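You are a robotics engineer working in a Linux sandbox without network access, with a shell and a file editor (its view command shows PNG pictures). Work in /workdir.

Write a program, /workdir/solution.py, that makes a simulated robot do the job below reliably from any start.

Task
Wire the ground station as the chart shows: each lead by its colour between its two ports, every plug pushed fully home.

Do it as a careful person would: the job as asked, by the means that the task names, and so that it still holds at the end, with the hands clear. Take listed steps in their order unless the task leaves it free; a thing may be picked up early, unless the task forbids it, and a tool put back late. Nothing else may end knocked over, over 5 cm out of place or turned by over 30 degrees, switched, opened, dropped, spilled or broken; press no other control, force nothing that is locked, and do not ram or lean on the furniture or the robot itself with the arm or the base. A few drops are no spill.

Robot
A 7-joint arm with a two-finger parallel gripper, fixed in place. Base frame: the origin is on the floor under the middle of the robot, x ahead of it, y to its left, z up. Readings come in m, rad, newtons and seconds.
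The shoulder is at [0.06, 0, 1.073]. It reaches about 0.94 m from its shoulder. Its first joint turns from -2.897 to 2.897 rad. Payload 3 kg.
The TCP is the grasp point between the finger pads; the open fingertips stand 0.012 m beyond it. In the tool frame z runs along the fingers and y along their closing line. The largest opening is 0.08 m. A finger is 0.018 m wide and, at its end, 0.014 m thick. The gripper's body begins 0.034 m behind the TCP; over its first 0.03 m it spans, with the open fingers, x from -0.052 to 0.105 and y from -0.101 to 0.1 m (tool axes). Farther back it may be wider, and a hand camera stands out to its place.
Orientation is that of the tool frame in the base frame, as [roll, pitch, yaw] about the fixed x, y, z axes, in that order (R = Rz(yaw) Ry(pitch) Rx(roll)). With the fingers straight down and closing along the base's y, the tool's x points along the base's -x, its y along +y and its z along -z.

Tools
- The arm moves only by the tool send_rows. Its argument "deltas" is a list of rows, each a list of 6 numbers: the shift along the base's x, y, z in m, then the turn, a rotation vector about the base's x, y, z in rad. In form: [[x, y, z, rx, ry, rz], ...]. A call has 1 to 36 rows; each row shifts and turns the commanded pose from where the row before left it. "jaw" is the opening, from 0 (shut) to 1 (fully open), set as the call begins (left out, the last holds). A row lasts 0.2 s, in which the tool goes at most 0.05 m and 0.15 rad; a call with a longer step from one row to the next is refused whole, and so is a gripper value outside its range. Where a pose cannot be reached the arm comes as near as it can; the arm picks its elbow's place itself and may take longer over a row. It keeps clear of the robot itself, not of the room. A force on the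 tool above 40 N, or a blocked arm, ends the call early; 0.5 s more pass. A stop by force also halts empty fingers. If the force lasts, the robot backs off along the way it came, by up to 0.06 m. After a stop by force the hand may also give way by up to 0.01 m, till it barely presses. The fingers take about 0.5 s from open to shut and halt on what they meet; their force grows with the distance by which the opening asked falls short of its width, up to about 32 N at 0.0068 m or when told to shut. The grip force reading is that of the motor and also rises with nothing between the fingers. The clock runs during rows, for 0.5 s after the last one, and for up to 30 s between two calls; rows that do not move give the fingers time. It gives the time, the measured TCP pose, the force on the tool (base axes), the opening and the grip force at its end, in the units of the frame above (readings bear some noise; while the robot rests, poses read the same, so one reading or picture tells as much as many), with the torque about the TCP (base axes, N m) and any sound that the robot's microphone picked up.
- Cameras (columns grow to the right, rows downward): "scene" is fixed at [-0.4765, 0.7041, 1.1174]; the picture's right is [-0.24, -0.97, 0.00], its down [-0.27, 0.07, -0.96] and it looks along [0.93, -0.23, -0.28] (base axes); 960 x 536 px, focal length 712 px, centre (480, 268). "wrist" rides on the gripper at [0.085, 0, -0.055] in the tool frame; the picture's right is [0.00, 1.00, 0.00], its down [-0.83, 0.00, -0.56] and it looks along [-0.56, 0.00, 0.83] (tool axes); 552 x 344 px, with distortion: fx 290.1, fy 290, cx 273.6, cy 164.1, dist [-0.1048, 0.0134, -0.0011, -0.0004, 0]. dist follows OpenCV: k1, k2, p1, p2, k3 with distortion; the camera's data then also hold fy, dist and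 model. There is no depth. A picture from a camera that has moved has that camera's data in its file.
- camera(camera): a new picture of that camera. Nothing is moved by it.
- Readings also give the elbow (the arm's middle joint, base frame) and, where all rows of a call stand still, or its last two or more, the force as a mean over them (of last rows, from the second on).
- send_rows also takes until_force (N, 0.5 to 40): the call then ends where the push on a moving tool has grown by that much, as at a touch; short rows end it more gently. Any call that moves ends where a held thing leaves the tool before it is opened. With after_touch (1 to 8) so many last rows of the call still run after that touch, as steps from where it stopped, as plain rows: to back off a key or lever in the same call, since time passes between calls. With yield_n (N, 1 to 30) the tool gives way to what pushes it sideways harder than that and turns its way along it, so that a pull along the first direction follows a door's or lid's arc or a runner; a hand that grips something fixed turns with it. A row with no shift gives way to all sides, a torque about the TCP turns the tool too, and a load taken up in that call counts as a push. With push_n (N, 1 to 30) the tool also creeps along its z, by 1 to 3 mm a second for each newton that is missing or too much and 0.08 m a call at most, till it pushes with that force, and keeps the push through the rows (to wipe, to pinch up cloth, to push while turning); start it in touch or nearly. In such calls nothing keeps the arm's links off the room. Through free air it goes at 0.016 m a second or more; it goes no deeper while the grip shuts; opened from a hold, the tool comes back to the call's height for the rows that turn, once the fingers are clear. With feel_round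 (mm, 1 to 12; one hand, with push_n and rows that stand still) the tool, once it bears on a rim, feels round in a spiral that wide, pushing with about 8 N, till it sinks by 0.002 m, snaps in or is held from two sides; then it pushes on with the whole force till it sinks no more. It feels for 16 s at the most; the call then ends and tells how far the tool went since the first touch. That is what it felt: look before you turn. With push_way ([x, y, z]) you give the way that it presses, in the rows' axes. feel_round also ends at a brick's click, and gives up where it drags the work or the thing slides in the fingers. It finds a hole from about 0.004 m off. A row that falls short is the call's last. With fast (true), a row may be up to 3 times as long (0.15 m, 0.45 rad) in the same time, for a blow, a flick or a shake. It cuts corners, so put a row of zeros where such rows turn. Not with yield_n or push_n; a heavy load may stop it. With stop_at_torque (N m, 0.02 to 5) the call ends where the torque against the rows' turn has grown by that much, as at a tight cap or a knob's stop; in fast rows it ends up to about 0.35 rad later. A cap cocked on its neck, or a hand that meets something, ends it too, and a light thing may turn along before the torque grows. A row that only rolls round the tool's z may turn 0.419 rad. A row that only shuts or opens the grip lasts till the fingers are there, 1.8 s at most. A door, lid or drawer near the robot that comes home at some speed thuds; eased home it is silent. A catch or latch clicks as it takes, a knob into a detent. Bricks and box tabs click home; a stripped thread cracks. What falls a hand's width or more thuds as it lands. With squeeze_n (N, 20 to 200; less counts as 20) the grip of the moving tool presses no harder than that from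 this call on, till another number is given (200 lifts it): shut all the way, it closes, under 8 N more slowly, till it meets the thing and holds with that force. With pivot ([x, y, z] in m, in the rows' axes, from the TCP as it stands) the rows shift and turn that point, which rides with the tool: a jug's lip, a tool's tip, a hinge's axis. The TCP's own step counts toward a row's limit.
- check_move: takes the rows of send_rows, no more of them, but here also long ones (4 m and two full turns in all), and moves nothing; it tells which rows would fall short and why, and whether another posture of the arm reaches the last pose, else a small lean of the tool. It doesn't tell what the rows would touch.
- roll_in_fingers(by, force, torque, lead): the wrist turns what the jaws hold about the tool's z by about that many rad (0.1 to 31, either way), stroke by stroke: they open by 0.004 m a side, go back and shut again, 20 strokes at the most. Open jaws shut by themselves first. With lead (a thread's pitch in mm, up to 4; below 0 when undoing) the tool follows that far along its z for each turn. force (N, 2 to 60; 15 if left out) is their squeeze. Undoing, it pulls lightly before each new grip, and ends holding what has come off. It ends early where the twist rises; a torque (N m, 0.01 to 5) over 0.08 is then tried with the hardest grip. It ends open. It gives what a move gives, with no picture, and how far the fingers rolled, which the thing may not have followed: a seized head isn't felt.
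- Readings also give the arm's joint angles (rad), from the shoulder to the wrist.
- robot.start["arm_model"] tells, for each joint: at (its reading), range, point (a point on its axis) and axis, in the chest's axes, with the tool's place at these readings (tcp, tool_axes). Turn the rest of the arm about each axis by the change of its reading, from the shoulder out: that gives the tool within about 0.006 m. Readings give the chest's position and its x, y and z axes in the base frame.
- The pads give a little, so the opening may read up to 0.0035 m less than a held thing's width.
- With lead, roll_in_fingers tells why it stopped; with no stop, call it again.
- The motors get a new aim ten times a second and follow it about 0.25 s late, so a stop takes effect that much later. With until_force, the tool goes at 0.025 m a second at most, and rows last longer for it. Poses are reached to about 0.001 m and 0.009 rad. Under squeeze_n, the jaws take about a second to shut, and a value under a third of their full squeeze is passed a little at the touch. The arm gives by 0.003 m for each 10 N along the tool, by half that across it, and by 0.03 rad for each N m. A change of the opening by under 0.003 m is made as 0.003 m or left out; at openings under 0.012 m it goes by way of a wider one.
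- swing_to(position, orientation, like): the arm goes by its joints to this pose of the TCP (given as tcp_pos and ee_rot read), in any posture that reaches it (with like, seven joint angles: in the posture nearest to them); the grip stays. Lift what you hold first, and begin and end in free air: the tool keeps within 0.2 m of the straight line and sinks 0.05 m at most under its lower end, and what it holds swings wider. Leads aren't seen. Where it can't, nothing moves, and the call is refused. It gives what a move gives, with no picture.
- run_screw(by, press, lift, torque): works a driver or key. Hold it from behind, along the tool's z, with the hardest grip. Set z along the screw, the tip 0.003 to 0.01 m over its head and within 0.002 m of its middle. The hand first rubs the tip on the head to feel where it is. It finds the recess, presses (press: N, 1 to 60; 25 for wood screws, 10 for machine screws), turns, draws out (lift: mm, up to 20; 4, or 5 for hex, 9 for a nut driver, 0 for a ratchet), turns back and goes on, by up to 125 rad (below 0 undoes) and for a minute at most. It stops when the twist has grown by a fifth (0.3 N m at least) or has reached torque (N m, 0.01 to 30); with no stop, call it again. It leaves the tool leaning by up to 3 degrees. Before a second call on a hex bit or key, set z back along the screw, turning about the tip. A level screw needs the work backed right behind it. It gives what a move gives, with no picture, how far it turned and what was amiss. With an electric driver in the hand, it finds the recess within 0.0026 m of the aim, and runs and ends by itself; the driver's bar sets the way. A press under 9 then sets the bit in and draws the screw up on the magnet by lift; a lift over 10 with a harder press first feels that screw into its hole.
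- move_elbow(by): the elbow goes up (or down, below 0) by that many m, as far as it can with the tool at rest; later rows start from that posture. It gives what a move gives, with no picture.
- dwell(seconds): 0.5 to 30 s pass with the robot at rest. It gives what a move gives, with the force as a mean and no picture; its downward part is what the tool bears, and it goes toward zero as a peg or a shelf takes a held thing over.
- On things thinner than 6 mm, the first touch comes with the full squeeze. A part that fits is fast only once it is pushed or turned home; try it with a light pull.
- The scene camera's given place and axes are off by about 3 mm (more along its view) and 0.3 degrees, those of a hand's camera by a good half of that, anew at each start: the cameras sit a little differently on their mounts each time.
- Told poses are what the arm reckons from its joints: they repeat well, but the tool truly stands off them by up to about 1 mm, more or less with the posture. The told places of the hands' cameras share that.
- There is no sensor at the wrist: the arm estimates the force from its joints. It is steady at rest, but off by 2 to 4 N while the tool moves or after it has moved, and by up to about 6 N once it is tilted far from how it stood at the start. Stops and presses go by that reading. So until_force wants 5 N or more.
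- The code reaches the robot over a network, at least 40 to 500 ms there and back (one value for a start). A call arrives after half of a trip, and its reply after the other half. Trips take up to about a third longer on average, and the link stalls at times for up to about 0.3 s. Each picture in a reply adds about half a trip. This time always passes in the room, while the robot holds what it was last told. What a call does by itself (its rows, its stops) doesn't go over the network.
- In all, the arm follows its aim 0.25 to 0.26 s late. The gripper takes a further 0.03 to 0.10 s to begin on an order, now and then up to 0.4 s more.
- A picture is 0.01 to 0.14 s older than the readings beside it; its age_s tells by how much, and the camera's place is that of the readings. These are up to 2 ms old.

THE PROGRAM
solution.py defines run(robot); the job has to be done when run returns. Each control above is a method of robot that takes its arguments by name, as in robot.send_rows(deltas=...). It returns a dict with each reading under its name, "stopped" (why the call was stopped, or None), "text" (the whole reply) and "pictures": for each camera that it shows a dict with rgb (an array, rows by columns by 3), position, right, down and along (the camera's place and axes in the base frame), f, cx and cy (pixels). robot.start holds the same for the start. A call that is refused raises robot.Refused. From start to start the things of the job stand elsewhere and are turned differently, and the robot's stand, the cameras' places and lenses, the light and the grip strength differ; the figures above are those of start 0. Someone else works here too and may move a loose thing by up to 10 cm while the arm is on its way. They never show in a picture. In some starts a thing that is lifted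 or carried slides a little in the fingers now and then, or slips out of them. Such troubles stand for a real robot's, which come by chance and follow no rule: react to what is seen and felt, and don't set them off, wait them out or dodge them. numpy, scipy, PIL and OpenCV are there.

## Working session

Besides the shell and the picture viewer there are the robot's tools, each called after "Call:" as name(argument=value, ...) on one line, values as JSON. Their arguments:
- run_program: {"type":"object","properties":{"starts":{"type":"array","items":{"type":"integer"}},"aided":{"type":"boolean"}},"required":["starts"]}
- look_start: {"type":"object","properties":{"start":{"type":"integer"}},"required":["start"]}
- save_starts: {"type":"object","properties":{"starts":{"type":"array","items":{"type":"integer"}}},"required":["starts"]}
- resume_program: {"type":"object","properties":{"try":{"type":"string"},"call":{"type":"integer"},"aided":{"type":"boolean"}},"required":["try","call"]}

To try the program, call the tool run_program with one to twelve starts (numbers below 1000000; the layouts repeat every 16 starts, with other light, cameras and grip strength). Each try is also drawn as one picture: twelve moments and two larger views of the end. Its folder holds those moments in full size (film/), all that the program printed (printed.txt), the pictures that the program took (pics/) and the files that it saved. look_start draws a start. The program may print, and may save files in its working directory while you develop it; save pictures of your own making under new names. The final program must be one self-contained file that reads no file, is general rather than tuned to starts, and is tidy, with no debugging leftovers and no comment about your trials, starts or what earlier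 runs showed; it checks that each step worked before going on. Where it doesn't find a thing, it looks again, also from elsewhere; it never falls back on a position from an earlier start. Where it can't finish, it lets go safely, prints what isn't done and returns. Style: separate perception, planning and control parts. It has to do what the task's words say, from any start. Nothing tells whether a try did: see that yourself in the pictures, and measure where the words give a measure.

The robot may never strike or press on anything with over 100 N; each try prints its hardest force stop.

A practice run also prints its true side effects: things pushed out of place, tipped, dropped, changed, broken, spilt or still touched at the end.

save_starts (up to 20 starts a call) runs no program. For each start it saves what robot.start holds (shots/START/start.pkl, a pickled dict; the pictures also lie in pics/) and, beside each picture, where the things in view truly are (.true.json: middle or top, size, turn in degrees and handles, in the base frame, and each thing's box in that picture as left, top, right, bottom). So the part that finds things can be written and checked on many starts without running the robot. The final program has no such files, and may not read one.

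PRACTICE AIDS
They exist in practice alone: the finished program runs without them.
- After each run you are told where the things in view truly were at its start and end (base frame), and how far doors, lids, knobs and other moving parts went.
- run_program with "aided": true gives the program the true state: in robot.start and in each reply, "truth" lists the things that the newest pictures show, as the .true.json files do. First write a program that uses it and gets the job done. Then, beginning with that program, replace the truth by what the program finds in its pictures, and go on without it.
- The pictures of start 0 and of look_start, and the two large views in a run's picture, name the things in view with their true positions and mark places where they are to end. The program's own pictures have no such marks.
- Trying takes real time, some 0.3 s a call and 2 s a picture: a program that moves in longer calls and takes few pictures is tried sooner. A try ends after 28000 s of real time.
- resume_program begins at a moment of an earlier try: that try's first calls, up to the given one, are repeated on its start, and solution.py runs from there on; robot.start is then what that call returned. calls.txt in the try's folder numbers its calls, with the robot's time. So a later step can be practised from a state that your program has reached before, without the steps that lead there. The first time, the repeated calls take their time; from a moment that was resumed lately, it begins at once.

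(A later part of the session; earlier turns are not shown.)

```bash
cd /workdir && cat src/b_station.py src/c_chart.py; cat dev/debug.py; cat dev/brief.sh; cat dev/pick.py; cat dev/t10.py; ls runs | tail -30
```

```text
# ======================================================================================
# Perception: the station
# ======================================================================================

@dataclass(frozen=True)
class Port:
    name: str
    centre: np.ndarray
    yaw: float
    pin: float


@dataclass
class Station:
    """The four devices, each as the frame at the foot of its face's middle."""
    stands: list

    @classmethod
    def in_row(cls, row):
        return cls([Stand(row.at(kind.middle, 0, 0), row.yaw) for kind in DEVICE_TYPES])

    @property
    def bench_z(self):
        return self.stands[0].origin[2]

    @cached_property
    def ports(self):
        return [Port(f"{kind.name} {label}", stand.at(offset, 0, PORT_HEIGHT), stand.yaw, pin)
                for kind, stand in zip(DEVICE_TYPES, self.stands) for label, offset, pin in kind.ports]

    @cached_property
    def row(self):
        first, last = self.ports[0].centre, self.ports[-1].centre
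        ahead = np.cross(UP, last - first)
        return Stand(first - PORT_HEIGHT * UP, np.arctan2(ahead[1], ahead[0]))


def case_masks(rgb):
    """Where the picture is blue, red and dark grey, with the lettering closed over."""
    smooth = cv2.medianBlur(rgb, 5).astype(np.float32) + 4
    r, g, b = np.moveaxis(smooth, 2, 0)
    masks = ((b > 1.5 * r) & (b > 1.15 * g), (r > 1.9 * g) & (g < 1.3 * b),
             (smooth.max(2) < 1.35 * smooth.min(2)) & (g < 130))
    return np.dstack([cv2.morphologyEx(m.astype(np.uint8), cv2.MORPH_CLOSE, np.ones((9, 9))) for m in masks])


def row_template():
    """Footprint samples (right, ahead, shade, weight) about the hub's middle: cases count, their rims count against."""
    samples = []
    for kind in DEVICE_TYPES:
        for right, ahead in itertools.product(np.arange(-0.08, 0.081, 0.008), np.arange(-0.012, 0.1, 0.008)):
            if abs(right) < kind.width / 2 + 0.012 and ahead < kind.depth + 0.012:
                inside = abs(right) < kind.width / 2 and 0 < ahead < kind.depth
                samples.append((kind.middle - DEVICE_TYPES[1].middle + right, ahead - 0.04, kind.shade,
                                1.0 if inside else -0.7))
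    return np.array(samples)


def find_row(view):
    """The row of devices, to a centimetre or two, from any picture that shows it; None if it isn't there."""
    cell = 0.004
    ticks = np.arange(-1.2, 1.2, cell)
    x, y = np.meshgrid(ticks, ticks)
    masks = case_masks(view.rgb)
    footprint = np.minimum.reduce([view.sample(masks, np.dstack([x, y, np.full_like(x, USUAL_BENCH_Z + h)]),
                                               cv2.INTER_NEAREST) for h in (0.004, 0.035, 0.064)])
    footprint = cv2.GaussianBlur(footprint.astype(np.float32), (0, 0), 1.5)
    right, ahead, shade, weight = row_template().T
    shift_x, shift_y = (s.reshape(-1, 1) for s in np.meshgrid(np.arange(-8, 9), np.arange(-8, 9)))
    red = cv2.blur(footprint[..., 1], (19, 19))
    best_score, best = 0.25, None
    for _ in range(3):
        j, i = np.unravel_index(red.argmax(), red.shape)
        red[max(j - 30, 0):j + 30, max(i - 30, 0):i + 30] = 0
        for yaw in np.radians(np.arange(-180, 180, 2)):
            cols = i + shift_x + np.rint((right * np.sin(yaw) + ahead * np.cos(yaw)) / cell).astype(int)
            rows = j + shift_y + np.rint((ahead * np.sin(yaw) - right * np.cos(yaw)) / cell).astype(int)
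            found = footprint[rows.clip(0, len(ticks) - 1), cols.clip(0, len(ticks) - 1), shade.astype(int)]
            scores = found @ weight / (weight > 0).sum()
            k = scores.argmax()
            if scores[k] > best_score:
                hub = np.array([ticks[i] + shift_x[k, 0] * cell, ticks[j] + shift_y[k, 0] * cell, USUAL_BENCH_Z])
                best_score, best = scores[k], Stand(Stand(hub, yaw).at(-DEVICE_TYPES[1].middle, 0.04, 0), yaw)
    return best


def ring_response(view, stand, right, reach, step):
    """How like a port's rings the face looks, within reach of a place on it; rows run downward."""
    half = int(0.009 / step)
    ticks = np.arange(-half, half + 1) * step
    radius = np.hypot(*np.meshgrid(ticks, ticks))
    rings = np.exp(-((radius - 0.00725) / 0.0009) ** 2) + 0.4 * np.exp(-((radius - 0.003) / 0.0009) ** 2)
    span = half + int(reach / step)
    across, down = np.meshgrid(np.arange(-span, span + 1) * step, np.arange(-span, span + 1) * step)
    patch = view.sample(view.rgb[..., 1].astype(np.float32), stand.at(right + across, 0, PORT_HEIGHT - down),
                        cv2.INTER_CUBIC)
    return cv2.matchTemplate(patch, rings.astype(np.float32), cv2.TM_CCOEFF_NORMED)


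def response_peak(response, step):
    """The best match as (score, shift to the right, shift upward)."""
    _, score, _, (col, row) = cv2.minMaxLoc(response)
    return score, (col - (response.shape[1] - 1) / 2) * step, ((response.shape[0] - 1) / 2 - row) * step


def place_devices(view, row):
    """The devices by their patterns of rings in a picture of the whole row; a faint one goes by the others."""
    shifts, step = {}, 0.0005
    for kind in DEVICE_TYPES:
        best_score = 0.42
        for out in np.arange(-0.02, 0.021, 0.008):
            stand = Stand(row.at(kind.middle, out, 0), row.yaw)
            response = np.mean([ring_response(view, stand, offset, 0.02, step) for _, offset, _ in kind.ports], 0)
            score, right, up = response_peak(response[len(response) // 2 - 12:len(response) // 2 + 13], step)
            if score > best_score:
                middle = view.on_level(view.project(stand.at(right, 0, PORT_HEIGHT + up)), row.origin[2] + PORT_HEIGHT)
                best_score, shifts[kind.middle] = score, middle - row.at(kind.middle, 0, PORT_HEIGHT)
    if len(shifts) < 2:
        return Station.in_row(row)
    slope, base = np.polyfit(list(shifts), list(shifts.values()), 1)
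    origins = [row.at(k.middle, 0, 0) + shifts.get(k.middle, base + slope * k.middle) for k in DEVICE_TYPES]
    yaw = Station([Stand(origin, row.yaw) for origin in origins]).row.yaw
    return Station([Stand(origin, yaw) for origin in origins])


def sight_rings(view, station, reach):
    """The pixel of every port's rings that the view shows whole, by the port's number."""
    sightings, step = {}, 0.0001
    hidden = cv2.dilate(finger_mask(view), np.ones((3, 3)))
    for number, port in enumerate(station.ports):
        face = Stand(port.centre - PORT_HEIGHT * UP, port.yaw)
        corners = face.at(np.array([-0.008, 0.008, 0.008, -0.008]), 0, PORT_HEIGHT + np.array([-0.008, -0.008, 0.008, 0.008]))
        to_port = port.centre - view.position
        if (unit(to_port) @ face.ahead < 0.5 or np.linalg.norm(to_port) > 0.5
                or not all(view.shows(c, 4) for c in corners) or view.sample(hidden, corners[None]).any()):
            continue
        score, right, up = response_peak(ring_response(view, face, 0, reach, step), step)
        if score > 0.6 and max(abs(right), abs(up)) < reach - 2 * step:
            sightings[number] = view.project(face.at(right, 0, PORT_HEIGHT + up))
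    return sightings


def pad_seams(view):
    """The ends of the four edges, two on each finger, where the black pad meets the grey finger."""
    pose, opening = view.hand
    rear = [(-0.0092, opening / 2 + 0.0094, up) for up in (-0.007, 0.005)]
    top = [(forward, opening / 2 + 0.0071, 0.0077) for forward in (-0.005, 0.005)]
    return pose.position + np.vstack([[rear, top], np.array([rear, top]) * (1, -1, 1)]) @ pose.axes.T


def sight_seams(view):
    """Each pad seam as a pixel on it and its normal in the picture."""
    grey, steps = view.rgb.astype(np.float32).mean(2), np.arange(-18, 18, 0.1)
    seams = []
    for start, end in view.project(pad_seams(view)):
        normal = unit(np.array([end[1] - start[1], start[0] - end[0]]))
        normal *= np.sign(normal[0] * (start[0] - view.centre[0]))
        pixels = np.linspace(start, end, 25)[:, None] + steps[:, None] * normal
        profile = map_coordinates(grey, [pixels[..., 1], pixels[..., 0]], order=1).mean(0)
        seams.append(((start + end) / 2 + steps[gaussian_filter1d(profile, 8, order=1).argmax()] * normal, normal))
    return np.array(seams)


def adjust(views, station, mount, reach):
    """Fits the devices, the bench's height and the wrist camera's mount to the rings and fingers in raw views.

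    Returns the station, the mount and how often each port was seen.
    """
    sightings = [sight_rings(view.corrected(mount), station, reach) for view in views]
    on_seams, normals = np.median([sight_seams(view.corrected(mount)) for view in views], 0).swapaxes(0, 1)

    def unpack(v):
        stands = [Stand(np.array([x, y, v[6]]), yaw) for x, y, yaw in v[7:19].reshape(4, 3)]
        return Station(stands), v[:6], v[19:].reshape(-1, 3)

    def residuals(v):
        fitted, fitted_mount, arm_errors = unpack(v)
        centres = np.array([port.centre for port in fitted.ports])
        seams = views[0].corrected(fitted_mount).project(pad_seams(views[0]).mean(1))
        parts = [fitted_mount[:3] / 0.002, fitted_mount[3:] / 0.004, arm_errors.ravel() / 0.0004,
                 wrap(v[9:19:3] - fitted.row.yaw) / 0.03, ((seams - on_seams) * normals).sum(1) / 0.4]
        for view, seen, error in zip(views, sightings, arm_errors):
            if seen:
                pixels = view.corrected(fitted_mount).project(centres[list(seen)] - error)
                parts.append((pixels - np.array(list(seen.values()))).ravel() / 0.2)
        return np.concatenate(parts)

    first = np.concatenate([mount, [station.bench_z]] + [[*s.origin[:2], s.yaw] for s in station.stands]
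                           + [np.zeros(3 * len(views))])
    fit = least_squares(residuals, first, loss="soft_l1", f_scale=2.0, x_scale=0.001, max_nfev=30)
    fitted, fitted_mount, _ = unpack(fit.x)
    return fitted, fitted_mount, [sum(n in seen for seen in sightings) for n in range(len(station.ports))]


def finger_mask(view):
    """Where the fingers stand in a wrist picture."""
    mask = np.zeros(view.rgb.shape[:2], np.uint8)
    pose, opening = view.hand
    sections = ((-0.0100, 0.0, 0.0150), (0.008, 0.0, 0.0165), (0.009, 0.007, 0.018), (0.040, 0.018, 0.042))
    for side, pair in itertools.product((-1, 1), zip(sections, sections[1:])):
        corners = np.array([(forward, side * (opening / 2 + left), up)
                            for up, inner, outer in pair for left in (inner, outer) for forward in (-0.0098, 0.0098)])
        paint_hull(mask, view, pose.position + corners @ pose.axes.T)
    return mask


# ======================================================================================
# Perception: colours and the chart
# ======================================================================================

def log_colour(rgb):
    """Redness, yellowness and brightness on a log scale, where light and colour cast only add an offset."""
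    r, g, b = np.moveaxis(np.log(rgb.astype(np.float32) + 6), -1, 0)
    return np.stack([r - g, g - b, (r + g + b) / 3], -1)


def ramp(value, low, high):
    return np.clip((value - low) / (high - low), 0, 1)


def largest_blob(mask, thickness):
    mask = cv2.morphologyEx(mask.astype(np.uint8), cv2.MORPH_CLOSE, np.ones((9, 9)))
    _, labels, stats, _ = cv2.connectedComponentsWithStats(
        cv2.morphologyEx(mask, cv2.MORPH_OPEN, np.ones((thickness, thickness))))
    return labels == 1 + stats[1:, cv2.CC_STAT_AREA].argmax() if len(stats) > 1 else None


def read_chart(view, station):
    """The colour drawn at each port, left to right; None if the picture doesn't give a sound wiring.

    The chart draws the devices as panels in the row's order, with a line running down from each port.
    """
    right, rise = np.meshgrid(np.arange(-0.08, 0.60, 0.001), np.arange(0.28, 0.06, -0.001))
    card = log_colour(view.sample(view.rgb, station.row.at(right, -0.14 - 0.42 * rise, 0.09 + 0.9 * rise),
                                  cv2.INTER_CUBIC))
    blue_panel = largest_blob(card[..., 0] + card[..., 1] < -0.45, 15)
    red_panel = largest_blob(card[..., 0] > 0.45, 15)
    if blue_panel is None or red_panel is None:
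        return None
    first, width = np.flatnonzero(blue_panel.any(0))[0], red_panel.any(0).sum()
    foot = int(np.median([np.flatnonzero(column)[-1] for column in red_panel.T if column.any()]))
    for slope, drop in itertools.product((0, 0.01, -0.01, 0.02, -0.02, 0.035, -0.035), (12, 9, 15)):
        columns = np.arange(first, min(first + int(4.3 * width), card.shape[1]))
        rows = foot + drop + np.rint(slope * (columns - first - 1.5 * width)).astype(int)
        line = np.mean([card[(rows + k).clip(0, len(card) - 1), columns] for k in range(-3, 4)], 0)
        wiring = colours_along(line - np.median(line, 0))
        if wiring and all(len({port.pin for port, c in zip(station.ports, wiring) if c == colour}) == 1
                          for colour in COLOURS):
            return wiring
    return None


def colours_along(line):
    """The ten lines that a scan across the card meets, two of each colour; None if there aren't just those."""
    redness, yellowness, brightness = cv2.GaussianBlur(line[None], (0, 0), 1.2)[0].T
    outline = np.maximum(np.roll(brightness, 5), np.roll(brightness, -5))
    signals = {"red": redness / 0.9, "green": np.minimum(-redness / 0.6, yellowness / 0.3),
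               "blue": np.minimum(-redness, -yellowness) / 0.4, "yellow": (yellowness - abs(redness)) / 0.6,
               "white": np.minimum(brightness / 0.12, (brightness - outline) / 0.15)}
    taken, found = np.zeros(len(line), bool), []
    for colour, signal in signals.items():
        strengths = []
        for _ in range(3):
            k = np.where(taken, -1, signal).argmax()
            strengths.append(signal[k])
            if len(strengths) < 3:
                found.append((k, colour))
                taken[max(k - 10, 0):k + 11] = True
        if strengths[1] < 0.3 or strengths[2] > 0.6 * strengths[1]:
            return None
    return [colour for _, colour in sorted(found)]


import pickle, traceback
TRUTH, PICS, MAPS, STATE, LINES = [], [], [], {}, []
def LOG(*a):
    LINES.append(' '.join(str(x) for x in a))
def SHOW(st,p):
    l=st.row.local(p.centre)*1e3
    return f"({l[0]:.0f},{l[1]:.0f} y{np.degrees(wrap(p.yaw-st.row.yaw)):.0f}"+(f" z{l[2]:.0f} p{np.degrees(p.pitch):.0f}" if l[2]>7.3 else "")+f" m{p.match*100:.0f})"
def VERSUS(colour,centre,axes):
    T=[t for t in TRUTH if t['name']==colour+' plug']
    if not T: return ''
    mid=centre+axes[:,0]*(0.001 if colour in('white','yellow') else -0.001)
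    t=min(T,key=lambda t:np.linalg.norm(t['centre']-mid)); yaw=np.arctan2(axes[1,0],axes[0,0])
    e=Stand(np.array(t['centre']),yaw).local(mid)*1e3
    return f"[err r{e[0]:.1f} o{e[1]:.1f} u{e[2]:.1f} yaw{np.degrees(wrap(yaw-np.radians(t['yaw']+90))):.0f} pitch{np.degrees(np.arcsin(axes[2,0])):.1f} true tilt{t['tilt']}]"
def HOLD(h,pose):
    return f'{(h.offset*1e3).round(1)} {np.degrees(h.pitch):.0f}'
_run=run
def run(robot):
    try:
        _run(robot)
    except Exception:
        LOG(traceback.format_exc()); print(traceback.format_exc()[-500:])
    job=STATE.pop('job')
    print('seated',job.planner and len(job.planner.seated),'t',job.arm.reading['time_s'],'surveys',len(MAPS))
    open('log.txt','w').write('\n'.join(LINES)+'\n')
    pickle.dump(dict(STATE,pics=PICS),open('state.pkl','wb'))
    ims=[]
    for M in MAPS:
        right,out=np.meshgrid(np.arange(-0.3,0.68,0.0022),np.arange(-0.03,0.39,0.0022)); P=M.row.at(right,out,0.003)
        im=np.zeros(P.shape,np.uint8); near=np.full(right.shape,9.)
        for s in M.sights:
            d=np.linalg.norm(P-s.view.position,axis=2); use=(s.view.sample((1-s.fingers).astype(np.float32),P)>0.99)&(d<near)
            im[use]=s.view.sample(s.view.rgb,P)[use]; near[use]=d[use]
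        cv2.putText(im,str(len(ims)),(5,20),0,0.7,(255,0,255),2); ims.append(im)
    if ims:
        ims+=[0*ims[0]]*(-len(ims)%4)
        cv2.imwrite('maps.png',np.vstack([np.hstack(ims[k:k+4]) for k in range(0,len(ims),4)])[...,::-1])
#!/bin/bash
# one line per step
python3 - "$@" <<'PY'
import sys,re
for run in sys.argv[1:]:
    print('#',run); cur=''
    for l in open(f'/workdir/runs/{run}/log.txt'):
        l=l.strip()
        if l.startswith('=='): print(cur); cur='m'+l.split()[2]+f' {l.count("(")}/{l.split()[3]}'; hand=False
        elif l.startswith('choices'):
            m=re.search(r"\('(\w+)', (-?\d+), (\w+), ([\d.]+), ([\d.]+)\)",l); cur+=' '+(f'{m[1]}@{m[2]}>{m[3]} c{m[5]}' if m else 'none')
        elif l.startswith('grasp') and 'cord' in l: cur+=' CORD'
        elif l.startswith('hold'):
            m=re.search(r'err (r\S+ o\S+ u\S+) yaw(\S+) pitch(\S+) true tilt(\d+)',l)
            if m: cur+=f' [{m[1]} dp{abs(float(m[3]))-(90-int(m[4])):.0f}]'
        elif l.startswith('seen'): cur+=' '+l
        elif l.startswith('send'):
            if 'feel_round' in l: cur+=' feel'
            elif 'push_n' in l: cur+=' p'+re.search(r"'push_n': (\d+)",l)[1]
            if 'snap' in l: cur+='*'
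            if 'thud' in l: cur+=' THUD'
            if ' pop' in l: cur+=' POP'
            if 'SHORT' in l: cur+=' SHORT'
            if 'stopped' in l and 'push_n' not in l and "'until_force': 7" not in l: cur+=' STOP('+l.split('stopped')[1][10:40]+')'
        elif l.startswith('done'): cur+=' '+('OK' if 'True' in l else 'FAIL')+' g'+str(round(float(l.split()[-1])*1e3,1))
        elif l.startswith('insp'): cur+=' '+l[5:]
        elif l.startswith(('MISS','REFUSED','NOTE','Trace','insp')): cur+=' '+l
    print(cur)
PY
import sys
from PIL import Image
tiles=[]
for arg in sys.argv[1:]:
    run,ms=arg.split(':'); im=Image.open(f'/workdir/runs/{run}/maps.png'); w=im.width//4; h=191
    for m in eval('['+ms+']'): tiles.append(im.crop(((m%4)*w,(m//4)*h,(m%4+1)*w,(m//4+1)*h)))
M=Image.new('RGB',(4*w,h*((len(tiles)+3)//4)))
for k,t in enumerate(tiles): M.paste(t,((k%4)*w,(k//4)*h))
M.save('/tmp/m.png')
from runlib import *
import time,builtins,re
builtins.LOG=print
W=['green', 'yellow', 'green', 'blue', 'red', 'blue', 'yellow', 'white', 'red', 'white']
def states(run):
    st,view,d=loadrun(run); pics=[]; seated=set()
    for l in open(f'/workdir/runs/{run}/log.txt'):
        if l.startswith('  pic'): pics.append(int(l.split()[1]))
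        if l.startswith(' choices'): port=re.search(r"', -?\d+, (\w+),",l)[1]
        if l.startswith(' done True'): seated.add(int(port))
        if l.startswith('== map'): yield int(l.split()[2]),st,(lambda ks=pics[-3:]: BenchMap([Sight(view(k),st) for k in ks],st)),set(seated)
if __name__=='__main__':
  for arg in sys.argv[1:]:
    run,ms=arg.split(':'); ms=eval('['+ms+']')
    for m,st,mk,seated in states(run):
        if m in ms:
            t=time.time(); bench=mk(); P=Planner(st,W); P.seated=seated
            loose=[p for c in COLOURS for p in bench.find_plugs(c,len(P.free_ports(c)))]; t1=time.time()
            s=P.next_step(bench,loose,True); L=lambda p:(st.row.local(p)[:2]*1e3).round().astype(int).tolist()
            if not s: print(run,m,'none',[(p.colour,L(p.centre)) for p in loose]); continue
            print(run,m,s.plug.colour,L(s.plug.centre),'>',s.port,[L(v) for v in s.via],np.round(s.berth,2),round(s.grasp.cost,1),s.grasp.on_cord,s.port is None and L(plan_rest(P.room,bench,s,s.grasp.pose).position),f'{t1-t:.1f}+{time.time()-t1:.1f}s')
    print([P.room.admits(row_pose(st.row,k.middle, 0.045, 0.13, 0.0, -0.35),0.08,0.008) for k in DEVICE_TYPES],[within_reach(row_pose(st.row,*v)) for v in SURVEY_VIEWS+SEARCH_VIEWS+CHART_VIEWS])
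003_start0
004_start0
005_start0
006_start0
006_start5
008_start0
009_start0
009_start1
010_start0
010_start1
010_start11
010_start14
010_start3
010_start5
010_start6
010_start9
011_start9
012_start9
013_start112
013_start114
013_start116
013_start117
013_start118
013_start119
013_start120
013_start121
013_start122
013_start124
013_start125
013_start126
```

```bash
cd /workdir && cat dev/runlib.py; cat dev/ins.py; cat dev/mont.py; nproc; free -g
```

```text
from load import *
from PIL import Image
def loadrun(run):
    d=pickle.load(open(f'/workdir/runs/{run}/state.pkl','rb'))
    files=sorted(glob.glob(f'/workdir/runs/{run}/pics/*_wrist.png'),key=lambda f:int(os.path.basename(f).split('_')[0]))[1:]
    st=Station([Stand(*s) for s in d['stands']])
    def view(k):
        p=dict(d['pics'][k]); p['rgb']=np.array(Image.open(files[k]).convert('RGB'))
        return View.of(p,(Pose(*p['hand'][0]),p['hand'][1])).corrected(d['mount'])
    return st,view,d
import sys,re
for run in sys.argv[1:]:
    print('#',run); cur=None
    for l in open(f'/workdir/runs/{run}/log.txt'):
        l=l.strip()
        if l.startswith('choices'): m=re.search(r"\('(\w+)', (-?\d+), (\w+),",l); name=m[1][0]+m[3]; cur=None
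        elif l.startswith('hold'):
            m=re.search(r'err (r\S+ o\S+ u\S+) yaw(\S+) pitch(\S+) true tilt(\d+)',l)
            cur=name+(f' [{m[1]} y{m[2]} dp{abs(float(m[3]))-(90-int(m[4])):.0f}]' if m else ''); last=None
        elif cur and l.startswith('at'):
            v=' '.join(re.match(r'at \[([^\]]*)\]',l)[1].split())
            if v!=last and pend is not None: cur+=f' {pend}({v})'; pend=None
            last=v
        elif l.startswith('send'):
            pend='feel a'+re.search(r'\] (\S+) F',l)[1] if 'feel_round' in l else 'p'+re.search(r"'push_n': (\d+)",l)[1] if 'push_n' in l else ''
            if 'snap' in l: pend+='*'
        elif cur and l.startswith('done'): print(cur,'' if 'True' in l else 'FAIL'); cur=None
import sys,glob
from PIL import Image, ImageDraw
def mont(files,out,cols=3,scale=1.0,rot=True,crop=None):
    ims=[]
    for f in files:
        im=Image.open(f).convert('RGB') if isinstance(f,str) else Image.fromarray(f)
        if rot and im.size==(552,344): im=im.rotate(180)
        if crop: im=im.crop(crop)
        im=im.resize((int(im.width*scale),int(im.height*scale)),Image.LANCZOS)
        if isinstance(f,str): ImageDraw.Draw(im).text((3,3),f.split('/')[-1],fill=(255,0,255))
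        ims.append(im)
    w=max(i.width for i in ims);h=max(i.height for i in ims)
    M=Image.new('RGB',(w*cols,h*((len(ims)+cols-1)//cols)))
    for k,i in enumerate(ims): M.paste(i,((k%cols)*w,(k//cols)*h))
    M.save(out)
if __name__=='__main__':
    mont(sys.argv[4:],sys.argv[1],int(sys.argv[2]),float(sys.argv[3]))
2
               total        used        free      shared  buff/cache   available
Mem:               3           0           3           0           0           3
Swap:              0           0           0
```

```bash
cd /workdir && bash dev/brief.sh 013_start124 013_start118 013_start121 013_start112 013_start119; ls runs/013_start124
```

```text
# 013_start124

m0 10/10 red@0>None c0.0 NOTE rest [-220.  232.]
m1 10/10 red@54>None c0.0 NOTE rest [-171.  172.]
m2 10/10 white@147>None c0.0 NOTE rest [-121.  172.]
m3 10/10 white@199>None c0.1 NOTE rest [-111.  172.]
m4 10/10 green@268>0 c0.0 p20* OK g-0.6
m5 9/9 green@316>2 c0.0 p20* OK g0.1
m6 8/8 yellow@240>1 c0.2 p20 p30 p30 FAIL g3.3 REFUSED 0.0118 NOTE rest [196. 173.]
m7 8/8 yellow@298>6 c0.0 p20* OK g0.1
m8 7/7 yellow@195>1 c0.2 p20* OK g-1.1
m9 6/6 blue@511>3 c0.2 p20* OK g-1.7
m10 5/5 blue@384>5 c0.6 p20* OK g-0.5
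m11 4/4 white@-93>7 c0.0 p20* OK g-0.4
m12 3/3 white@391>None c0.6 CORD MISS
m13 3/3 white@392>None c0.8 CORD MISS
m14 3/3 white@392>None c1.1 CORD MISS
m15 3/3 white@393>None c1.4 CORD MISS
m16 3/3 white@393>None c1.7 CORD POP NOTE rest [358. 275.]
m17 3/4 NOTE emptied {7} white@376>7 c0.0 p20 p30 p30 FAIL g5.7 REFUSED 0.0118 NOTE rest [413. 171.]
m18 4/4 white@406>7 c1.9 p20 p30 p30 FAIL g6.6 REFUSED 0.0118 NOTE rest [453. 178.]
m19 4/4 white@452>9 c2.1 MISS
m20 3/4
m21 3/4
m22 3/4 red@-170>8 c0.1 p20* OK g-1.2
m23 2/3 red@231>4 c0.5 p20* OK g-2.1
m24 1/2
m25 1/2
m26 2/2
m27 1/2
# 013_start118
 NOTE swing [ 1.1 -0.1  0.   2.1  0.   1.2  0.3] None
m0 10/10 red@19>None c0.0 NOTE rest [-221.  233.]
m1 10/10 red@71>None c0.0 NOTE rest [-171.  172.]
m2 10/10 white@148>None c0.0 NOTE rest [-121.  171.] THUD
m3 10/10 white@195>None c1.1 NOTE rest [-91. 172.]
m4 10/10 green@171>0 c0.1 p20* OK g-0.6
m5 9/9 green@172>2 c0.2 p20* OK g-0.4
m6 8/8 yellow@336>1 c0.1 p20* OK g-0.5
m7 7/7 yellow@349>6 c2.6 p20* OK g0.8
m8 6/6 blue@461>3 c0.0 p20* OK g-1.0
m9 5/5 blue@375>5 c1.0 p20* OK g-1.1
m10 4/4 white@-63>9 c0.0 REFUSED 0.012 NOTE rest [-101.  202.]
m11 4/4 white@38>9 c0.0 p20 p30 p30 FAIL g5.2 REFUSED 0.0146 NOTE rest [ 47. 232.]
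m12 4/4 white@30>9 c1.7 MISS
m13 4/4 white@217>None c1.7 CORD MISS
m14 4/4 white@217>None c1.6 CORD NOTE rest [192. 265.]
m15 4/4 red@-171>4 c0.0 p20* OK g-0.1
m16 3/3 red@-41>8 c0.5 p20* OK g-1.4
m17 2/2 white@182>9 c2.5 p20 p30 p30 FAIL g8.4 REFUSED 0.0122 NOTE rest [127. 217.]
m18 2/2 white@276>7 c3.2 NOTE swing [ 1.1 -0.1  0.   2.1  0.   1.2  0.3] None MISS
m19 2/2 white@277>None c1.3 CORD MISS
m20 2/2 white@140>None c1.7 CORD MISS
m21 2/2
m22 2/2 white@276>None c1.7 CORD MISS
m23 2/2 white@277>None c2.8 CORD MISS
m24 2/2 white@276>None c3.7 CORD NOTE rest [397. 144.]
m25 2/2 white@442>9 c2.5 p20* OK g-2.3 NOTE swing [ 1.1 -0.1  0.   2.1  0.   1.2  0.3] None
m26 1/1 white@249>7 c2.2 p20 p30* OK g-1.0
m27 0/0 0:1.9/87 1:-0.3/90 2:0.1/89 3:0.4/93 4:-1.4/93 5:-1.0/93 6:-1.1/90 7:4.5/74 8:-0.4/92 9:-1.2/79 p20 p30 p30 FAIL g4.5
m28 0/0 0:1.6/88 1:-0.4/91 2:0.2/88 3:0.6/92 4:-1.5/93 5:-1.0/93 6:-1.2/90 7:4.1/73 8:-0.5/92 9:-1.4/79
# 013_start121
calls.txt
film
film.png
log.txt
maps.png
pics
printed.txt
solution.py
state.pklTraceback (most recent call last):
  File "<stdin>", line 4, in <module>
FileNotFoundError: [Errno 2] No such file or directory: '/workdir/runs/013_start121/log.txt'
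```

View /workdir/runs/013_start124/maps.png

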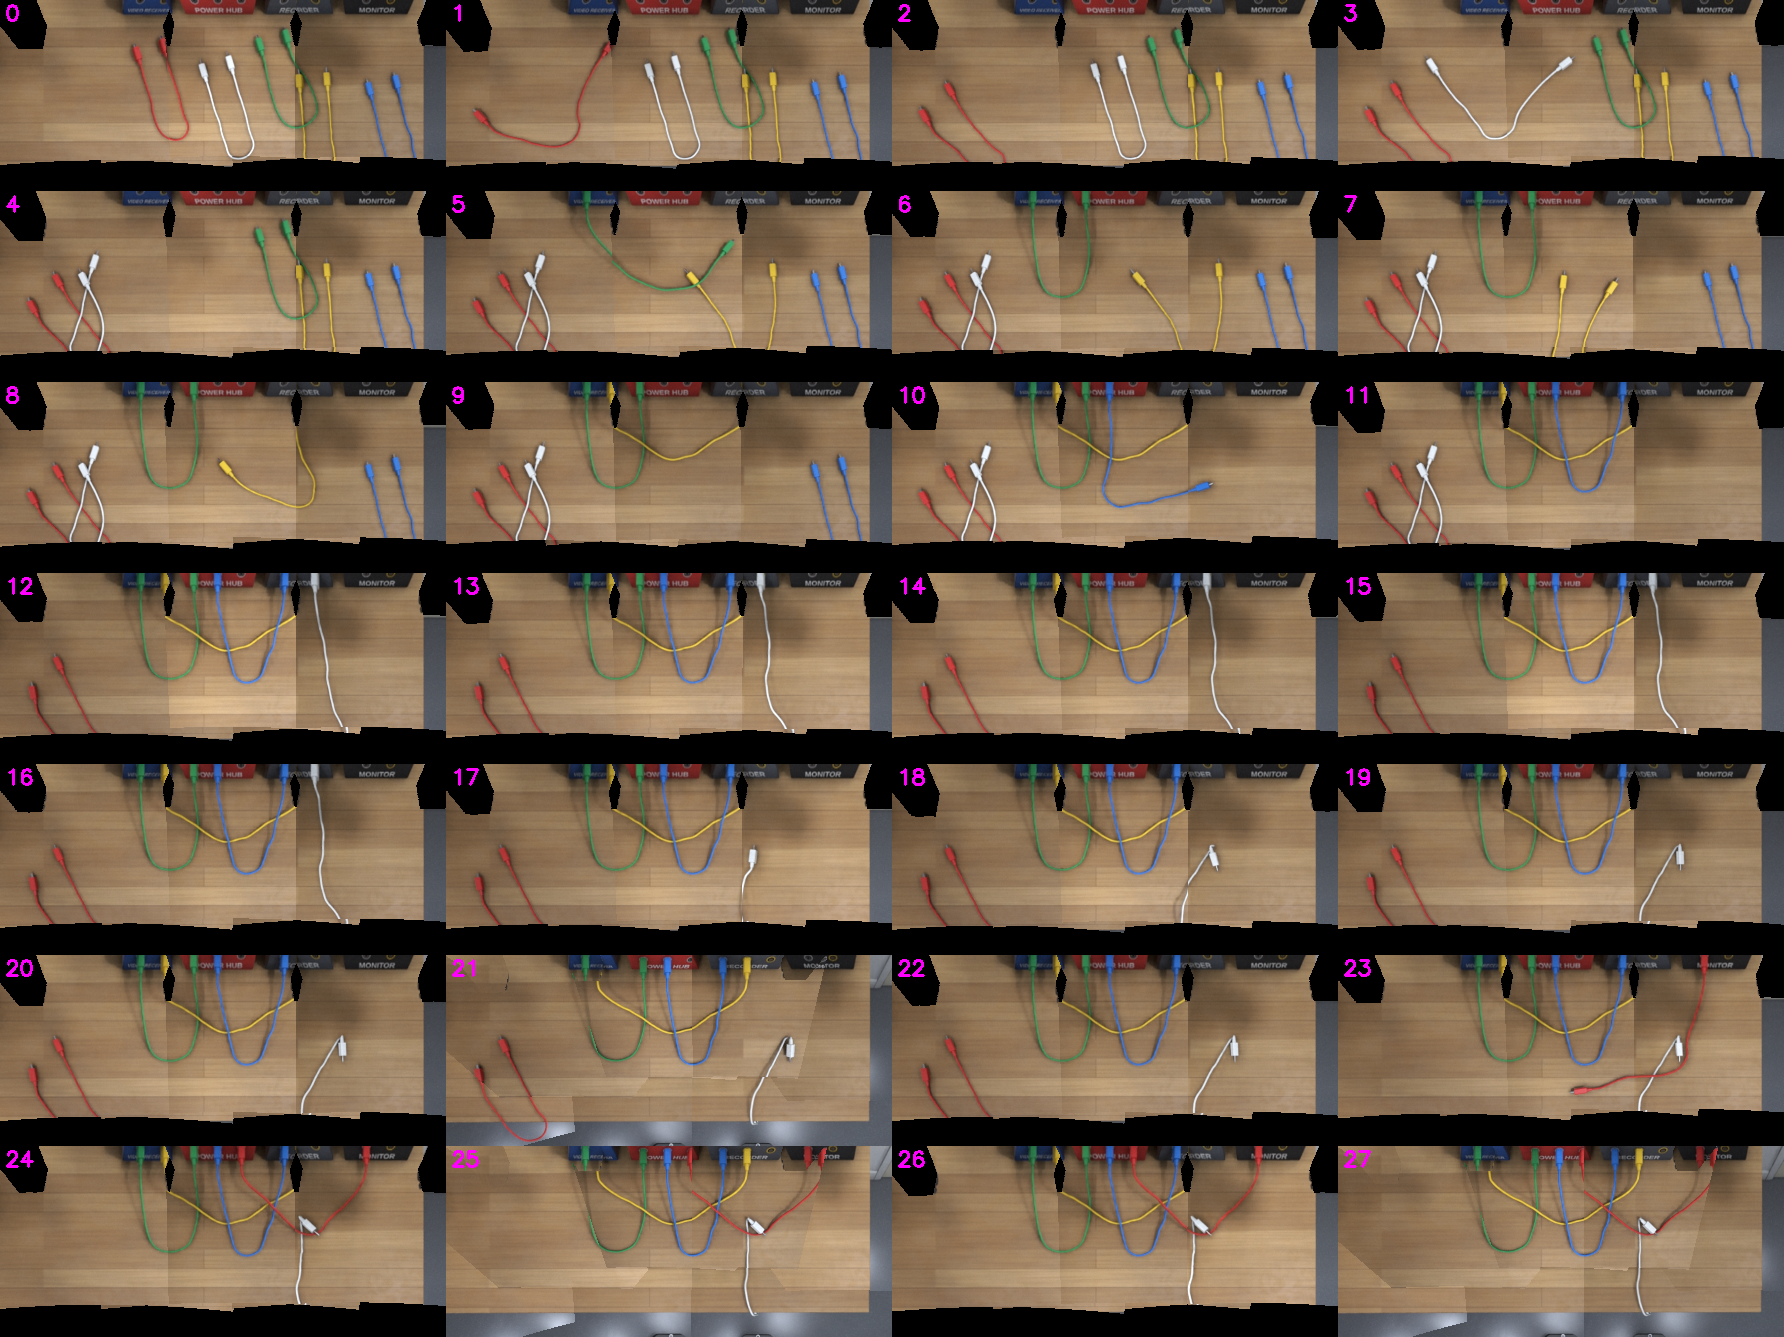

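```bash
cd /workdir && python3 dev/pick.py 013_start118:0,1,2,3,4,5,6,7,8,9,10,11,12,13,14,15 013_start112:0,3,4,10 013_start119:0,4,10,11 013_start116:0,4,10,11; bash dev/brief.sh 013_start112 013_start119 013_start116; cat runs/013_start118/printed.txt
```

```text
# 013_start112

m0 10/10 red@-49>None c0.6 NOTE rest [-229.  232.]
m1 10/10 red@-1>None c0.0 NOTE rest [-171.  172.]
m2 10/10 white@92>None c0.0 NOTE rest [-121.  162.]
m3 10/10 white@150>None c0.3 NOTE rest [149.  76.]
m4 10/10 white@151>None c0.1 NOTE rest [-62. 132.]
m5 10/10 green@233>0 c0.0 p20* OK g0.1
m6 9/9 green@288>2 c0.0 p20* OK g0.1
m7 8/8 yellow@346>6 c0.1 p20* OK g0.0
m8 7/7 yellow@260>1 c0.5 p20* OK g0.2
m9 6/6 blue@523>3 c0.0 p20* OK g0.3
m10 5/5 blue@386>5 c0.3 p20* OK g-1.1
m11 4/4 white@-64>7 c0.0 p20* OK g-0.2
m12 3/3 white@198>9 c0.4 p20* OK g-0.2
m13 2/2 red@-172>4 c0.0 p20* OK g-0.4
m14 1/1 red@-61>8 c0.5 p20* OK g0.2
m15 0/0 0:0.3/93 1:-0.1/92 2:0.1/91 3:0.2/93 4:-1.8/94 5:-1.0/93 6:-0.8/89 7:-0.3/92 8:-0.5/93 9:-0.2/91
# 013_start119
 SHORT NOTE swing [ 0.9 -0.3  0.   2.3  0.   1.2  0.1] None
m0 10/10 red@25>None c0.0 NOTE rest [-230.  172.]
m1 10/10 red@80>None c0.0 NOTE rest [-170.  161.]
m2 10/10 white@125>None c0.0 NOTE rest [-121.  172.]
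m3 10/10 white@179>None c0.0 NOTE rest [-61. 122.]
m4 10/10 green@267>0 c0.3 p20* OK g0.4
m5 9/9 green@319>None c1.8 CORD NOTE rest [298. 279.] POP
m6 10/10 NOTE emptied {0} green@273>2 c0.0 p20* OK g-0.2
m7 9/9 green@22>0 c0.2 p20* OK g-0.1
m8 8/8 yellow@377>1 c0.0 p20* OK g-0.2
m9 7/7 yellow@392>None c3.4 CORD NOTE rest [299. 398.] NOTE swing [ 0.9 -0.3  0.   2.3  0.   1.2  0.1] None
m10 7/7 yellow@360>6 c1.4 p20* OK g-0.8
m11 6/6 blue@466>3 c0.2 p20* OK g-0.4
m12 5/5 blue@422>5 c1.0 p20* OK g-0.6
m13 4/4 white@-62>9 c0.0 p20* OK g-0.1
m14 3/3 white@281>7 c0.5 p20* OK g0.0 NOTE swing [ 0.9 -0.3  0.   2.3  0.   1.2  0.1] None
m15 2/2 red@-172>8 c0.0 p20* OK g-0.3
m16 1/1 red@292>4 c0.5 p20* OK g1.2
m17 0/0 0:-0.4/93 1:-0.1/92 2:-0.4/92 3:-0.2/92 4:-0.9/93 5:-1.2/93 6:-1.2/89 7:-1.3/94 8:-0.7/92 9:-1.6/93
# 013_start116
 NOTE swing [ 1.2 -0.4 -0.   2.4  0.   1.2  0.4] None
m0 10/10 red@-10>None c0.0 NOTE rest [-230.  172.]
m1 10/10 red@44>None c0.0 NOTE rest [-171.  172.]
m2 10/10 white@119>None c0.0 NOTE rest [-120.  172.]
m3 10/10 white@171>None c0.2 NOTE rest [-61. 152.]
m4 10/10 green@215>0 c0.0 p20* OK g-1.0
m5 9/9 green@270>2 c0.0 p20* OK g-1.2 NOTE swing [ 1.2 -0.4 -0.   2.4  0.   1.2  0.4] None
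m6 8/8 yellow@344>1 c0.0 p20* OK g-0.0
m7 7/7 yellow@347>6 c0.6 p20* OK g-1.4
m8 6/6 blue@466>3 c0.2 p20* OK g-1.0
m9 5/5 blue@509>5 c0.3 p20* OK g-1.8
m10 4/4 white@-63>7 c0.0 p20* OK g-0.4
m11 3/3 white@198>9 c0.5 p20* OK g-0.9
m12 2/2 red@-171>8 c0.0 p20* OK g-0.7
m13 0/1
m14 1/1 red@308>4 c0.3 p20* OK g-1.3
m15 0/0 0:0.1/93 1:-0.4/92 2:-0.5/91 3:-0.4/92 4:-2.0/94 5:-0.9/93 6:-1.0/89 7:-1.3/94 8:-0.2/93 9:-1.1/93
All five leads are wired as the chart shows.
seated 10 t 1466.8 surveys 29
```

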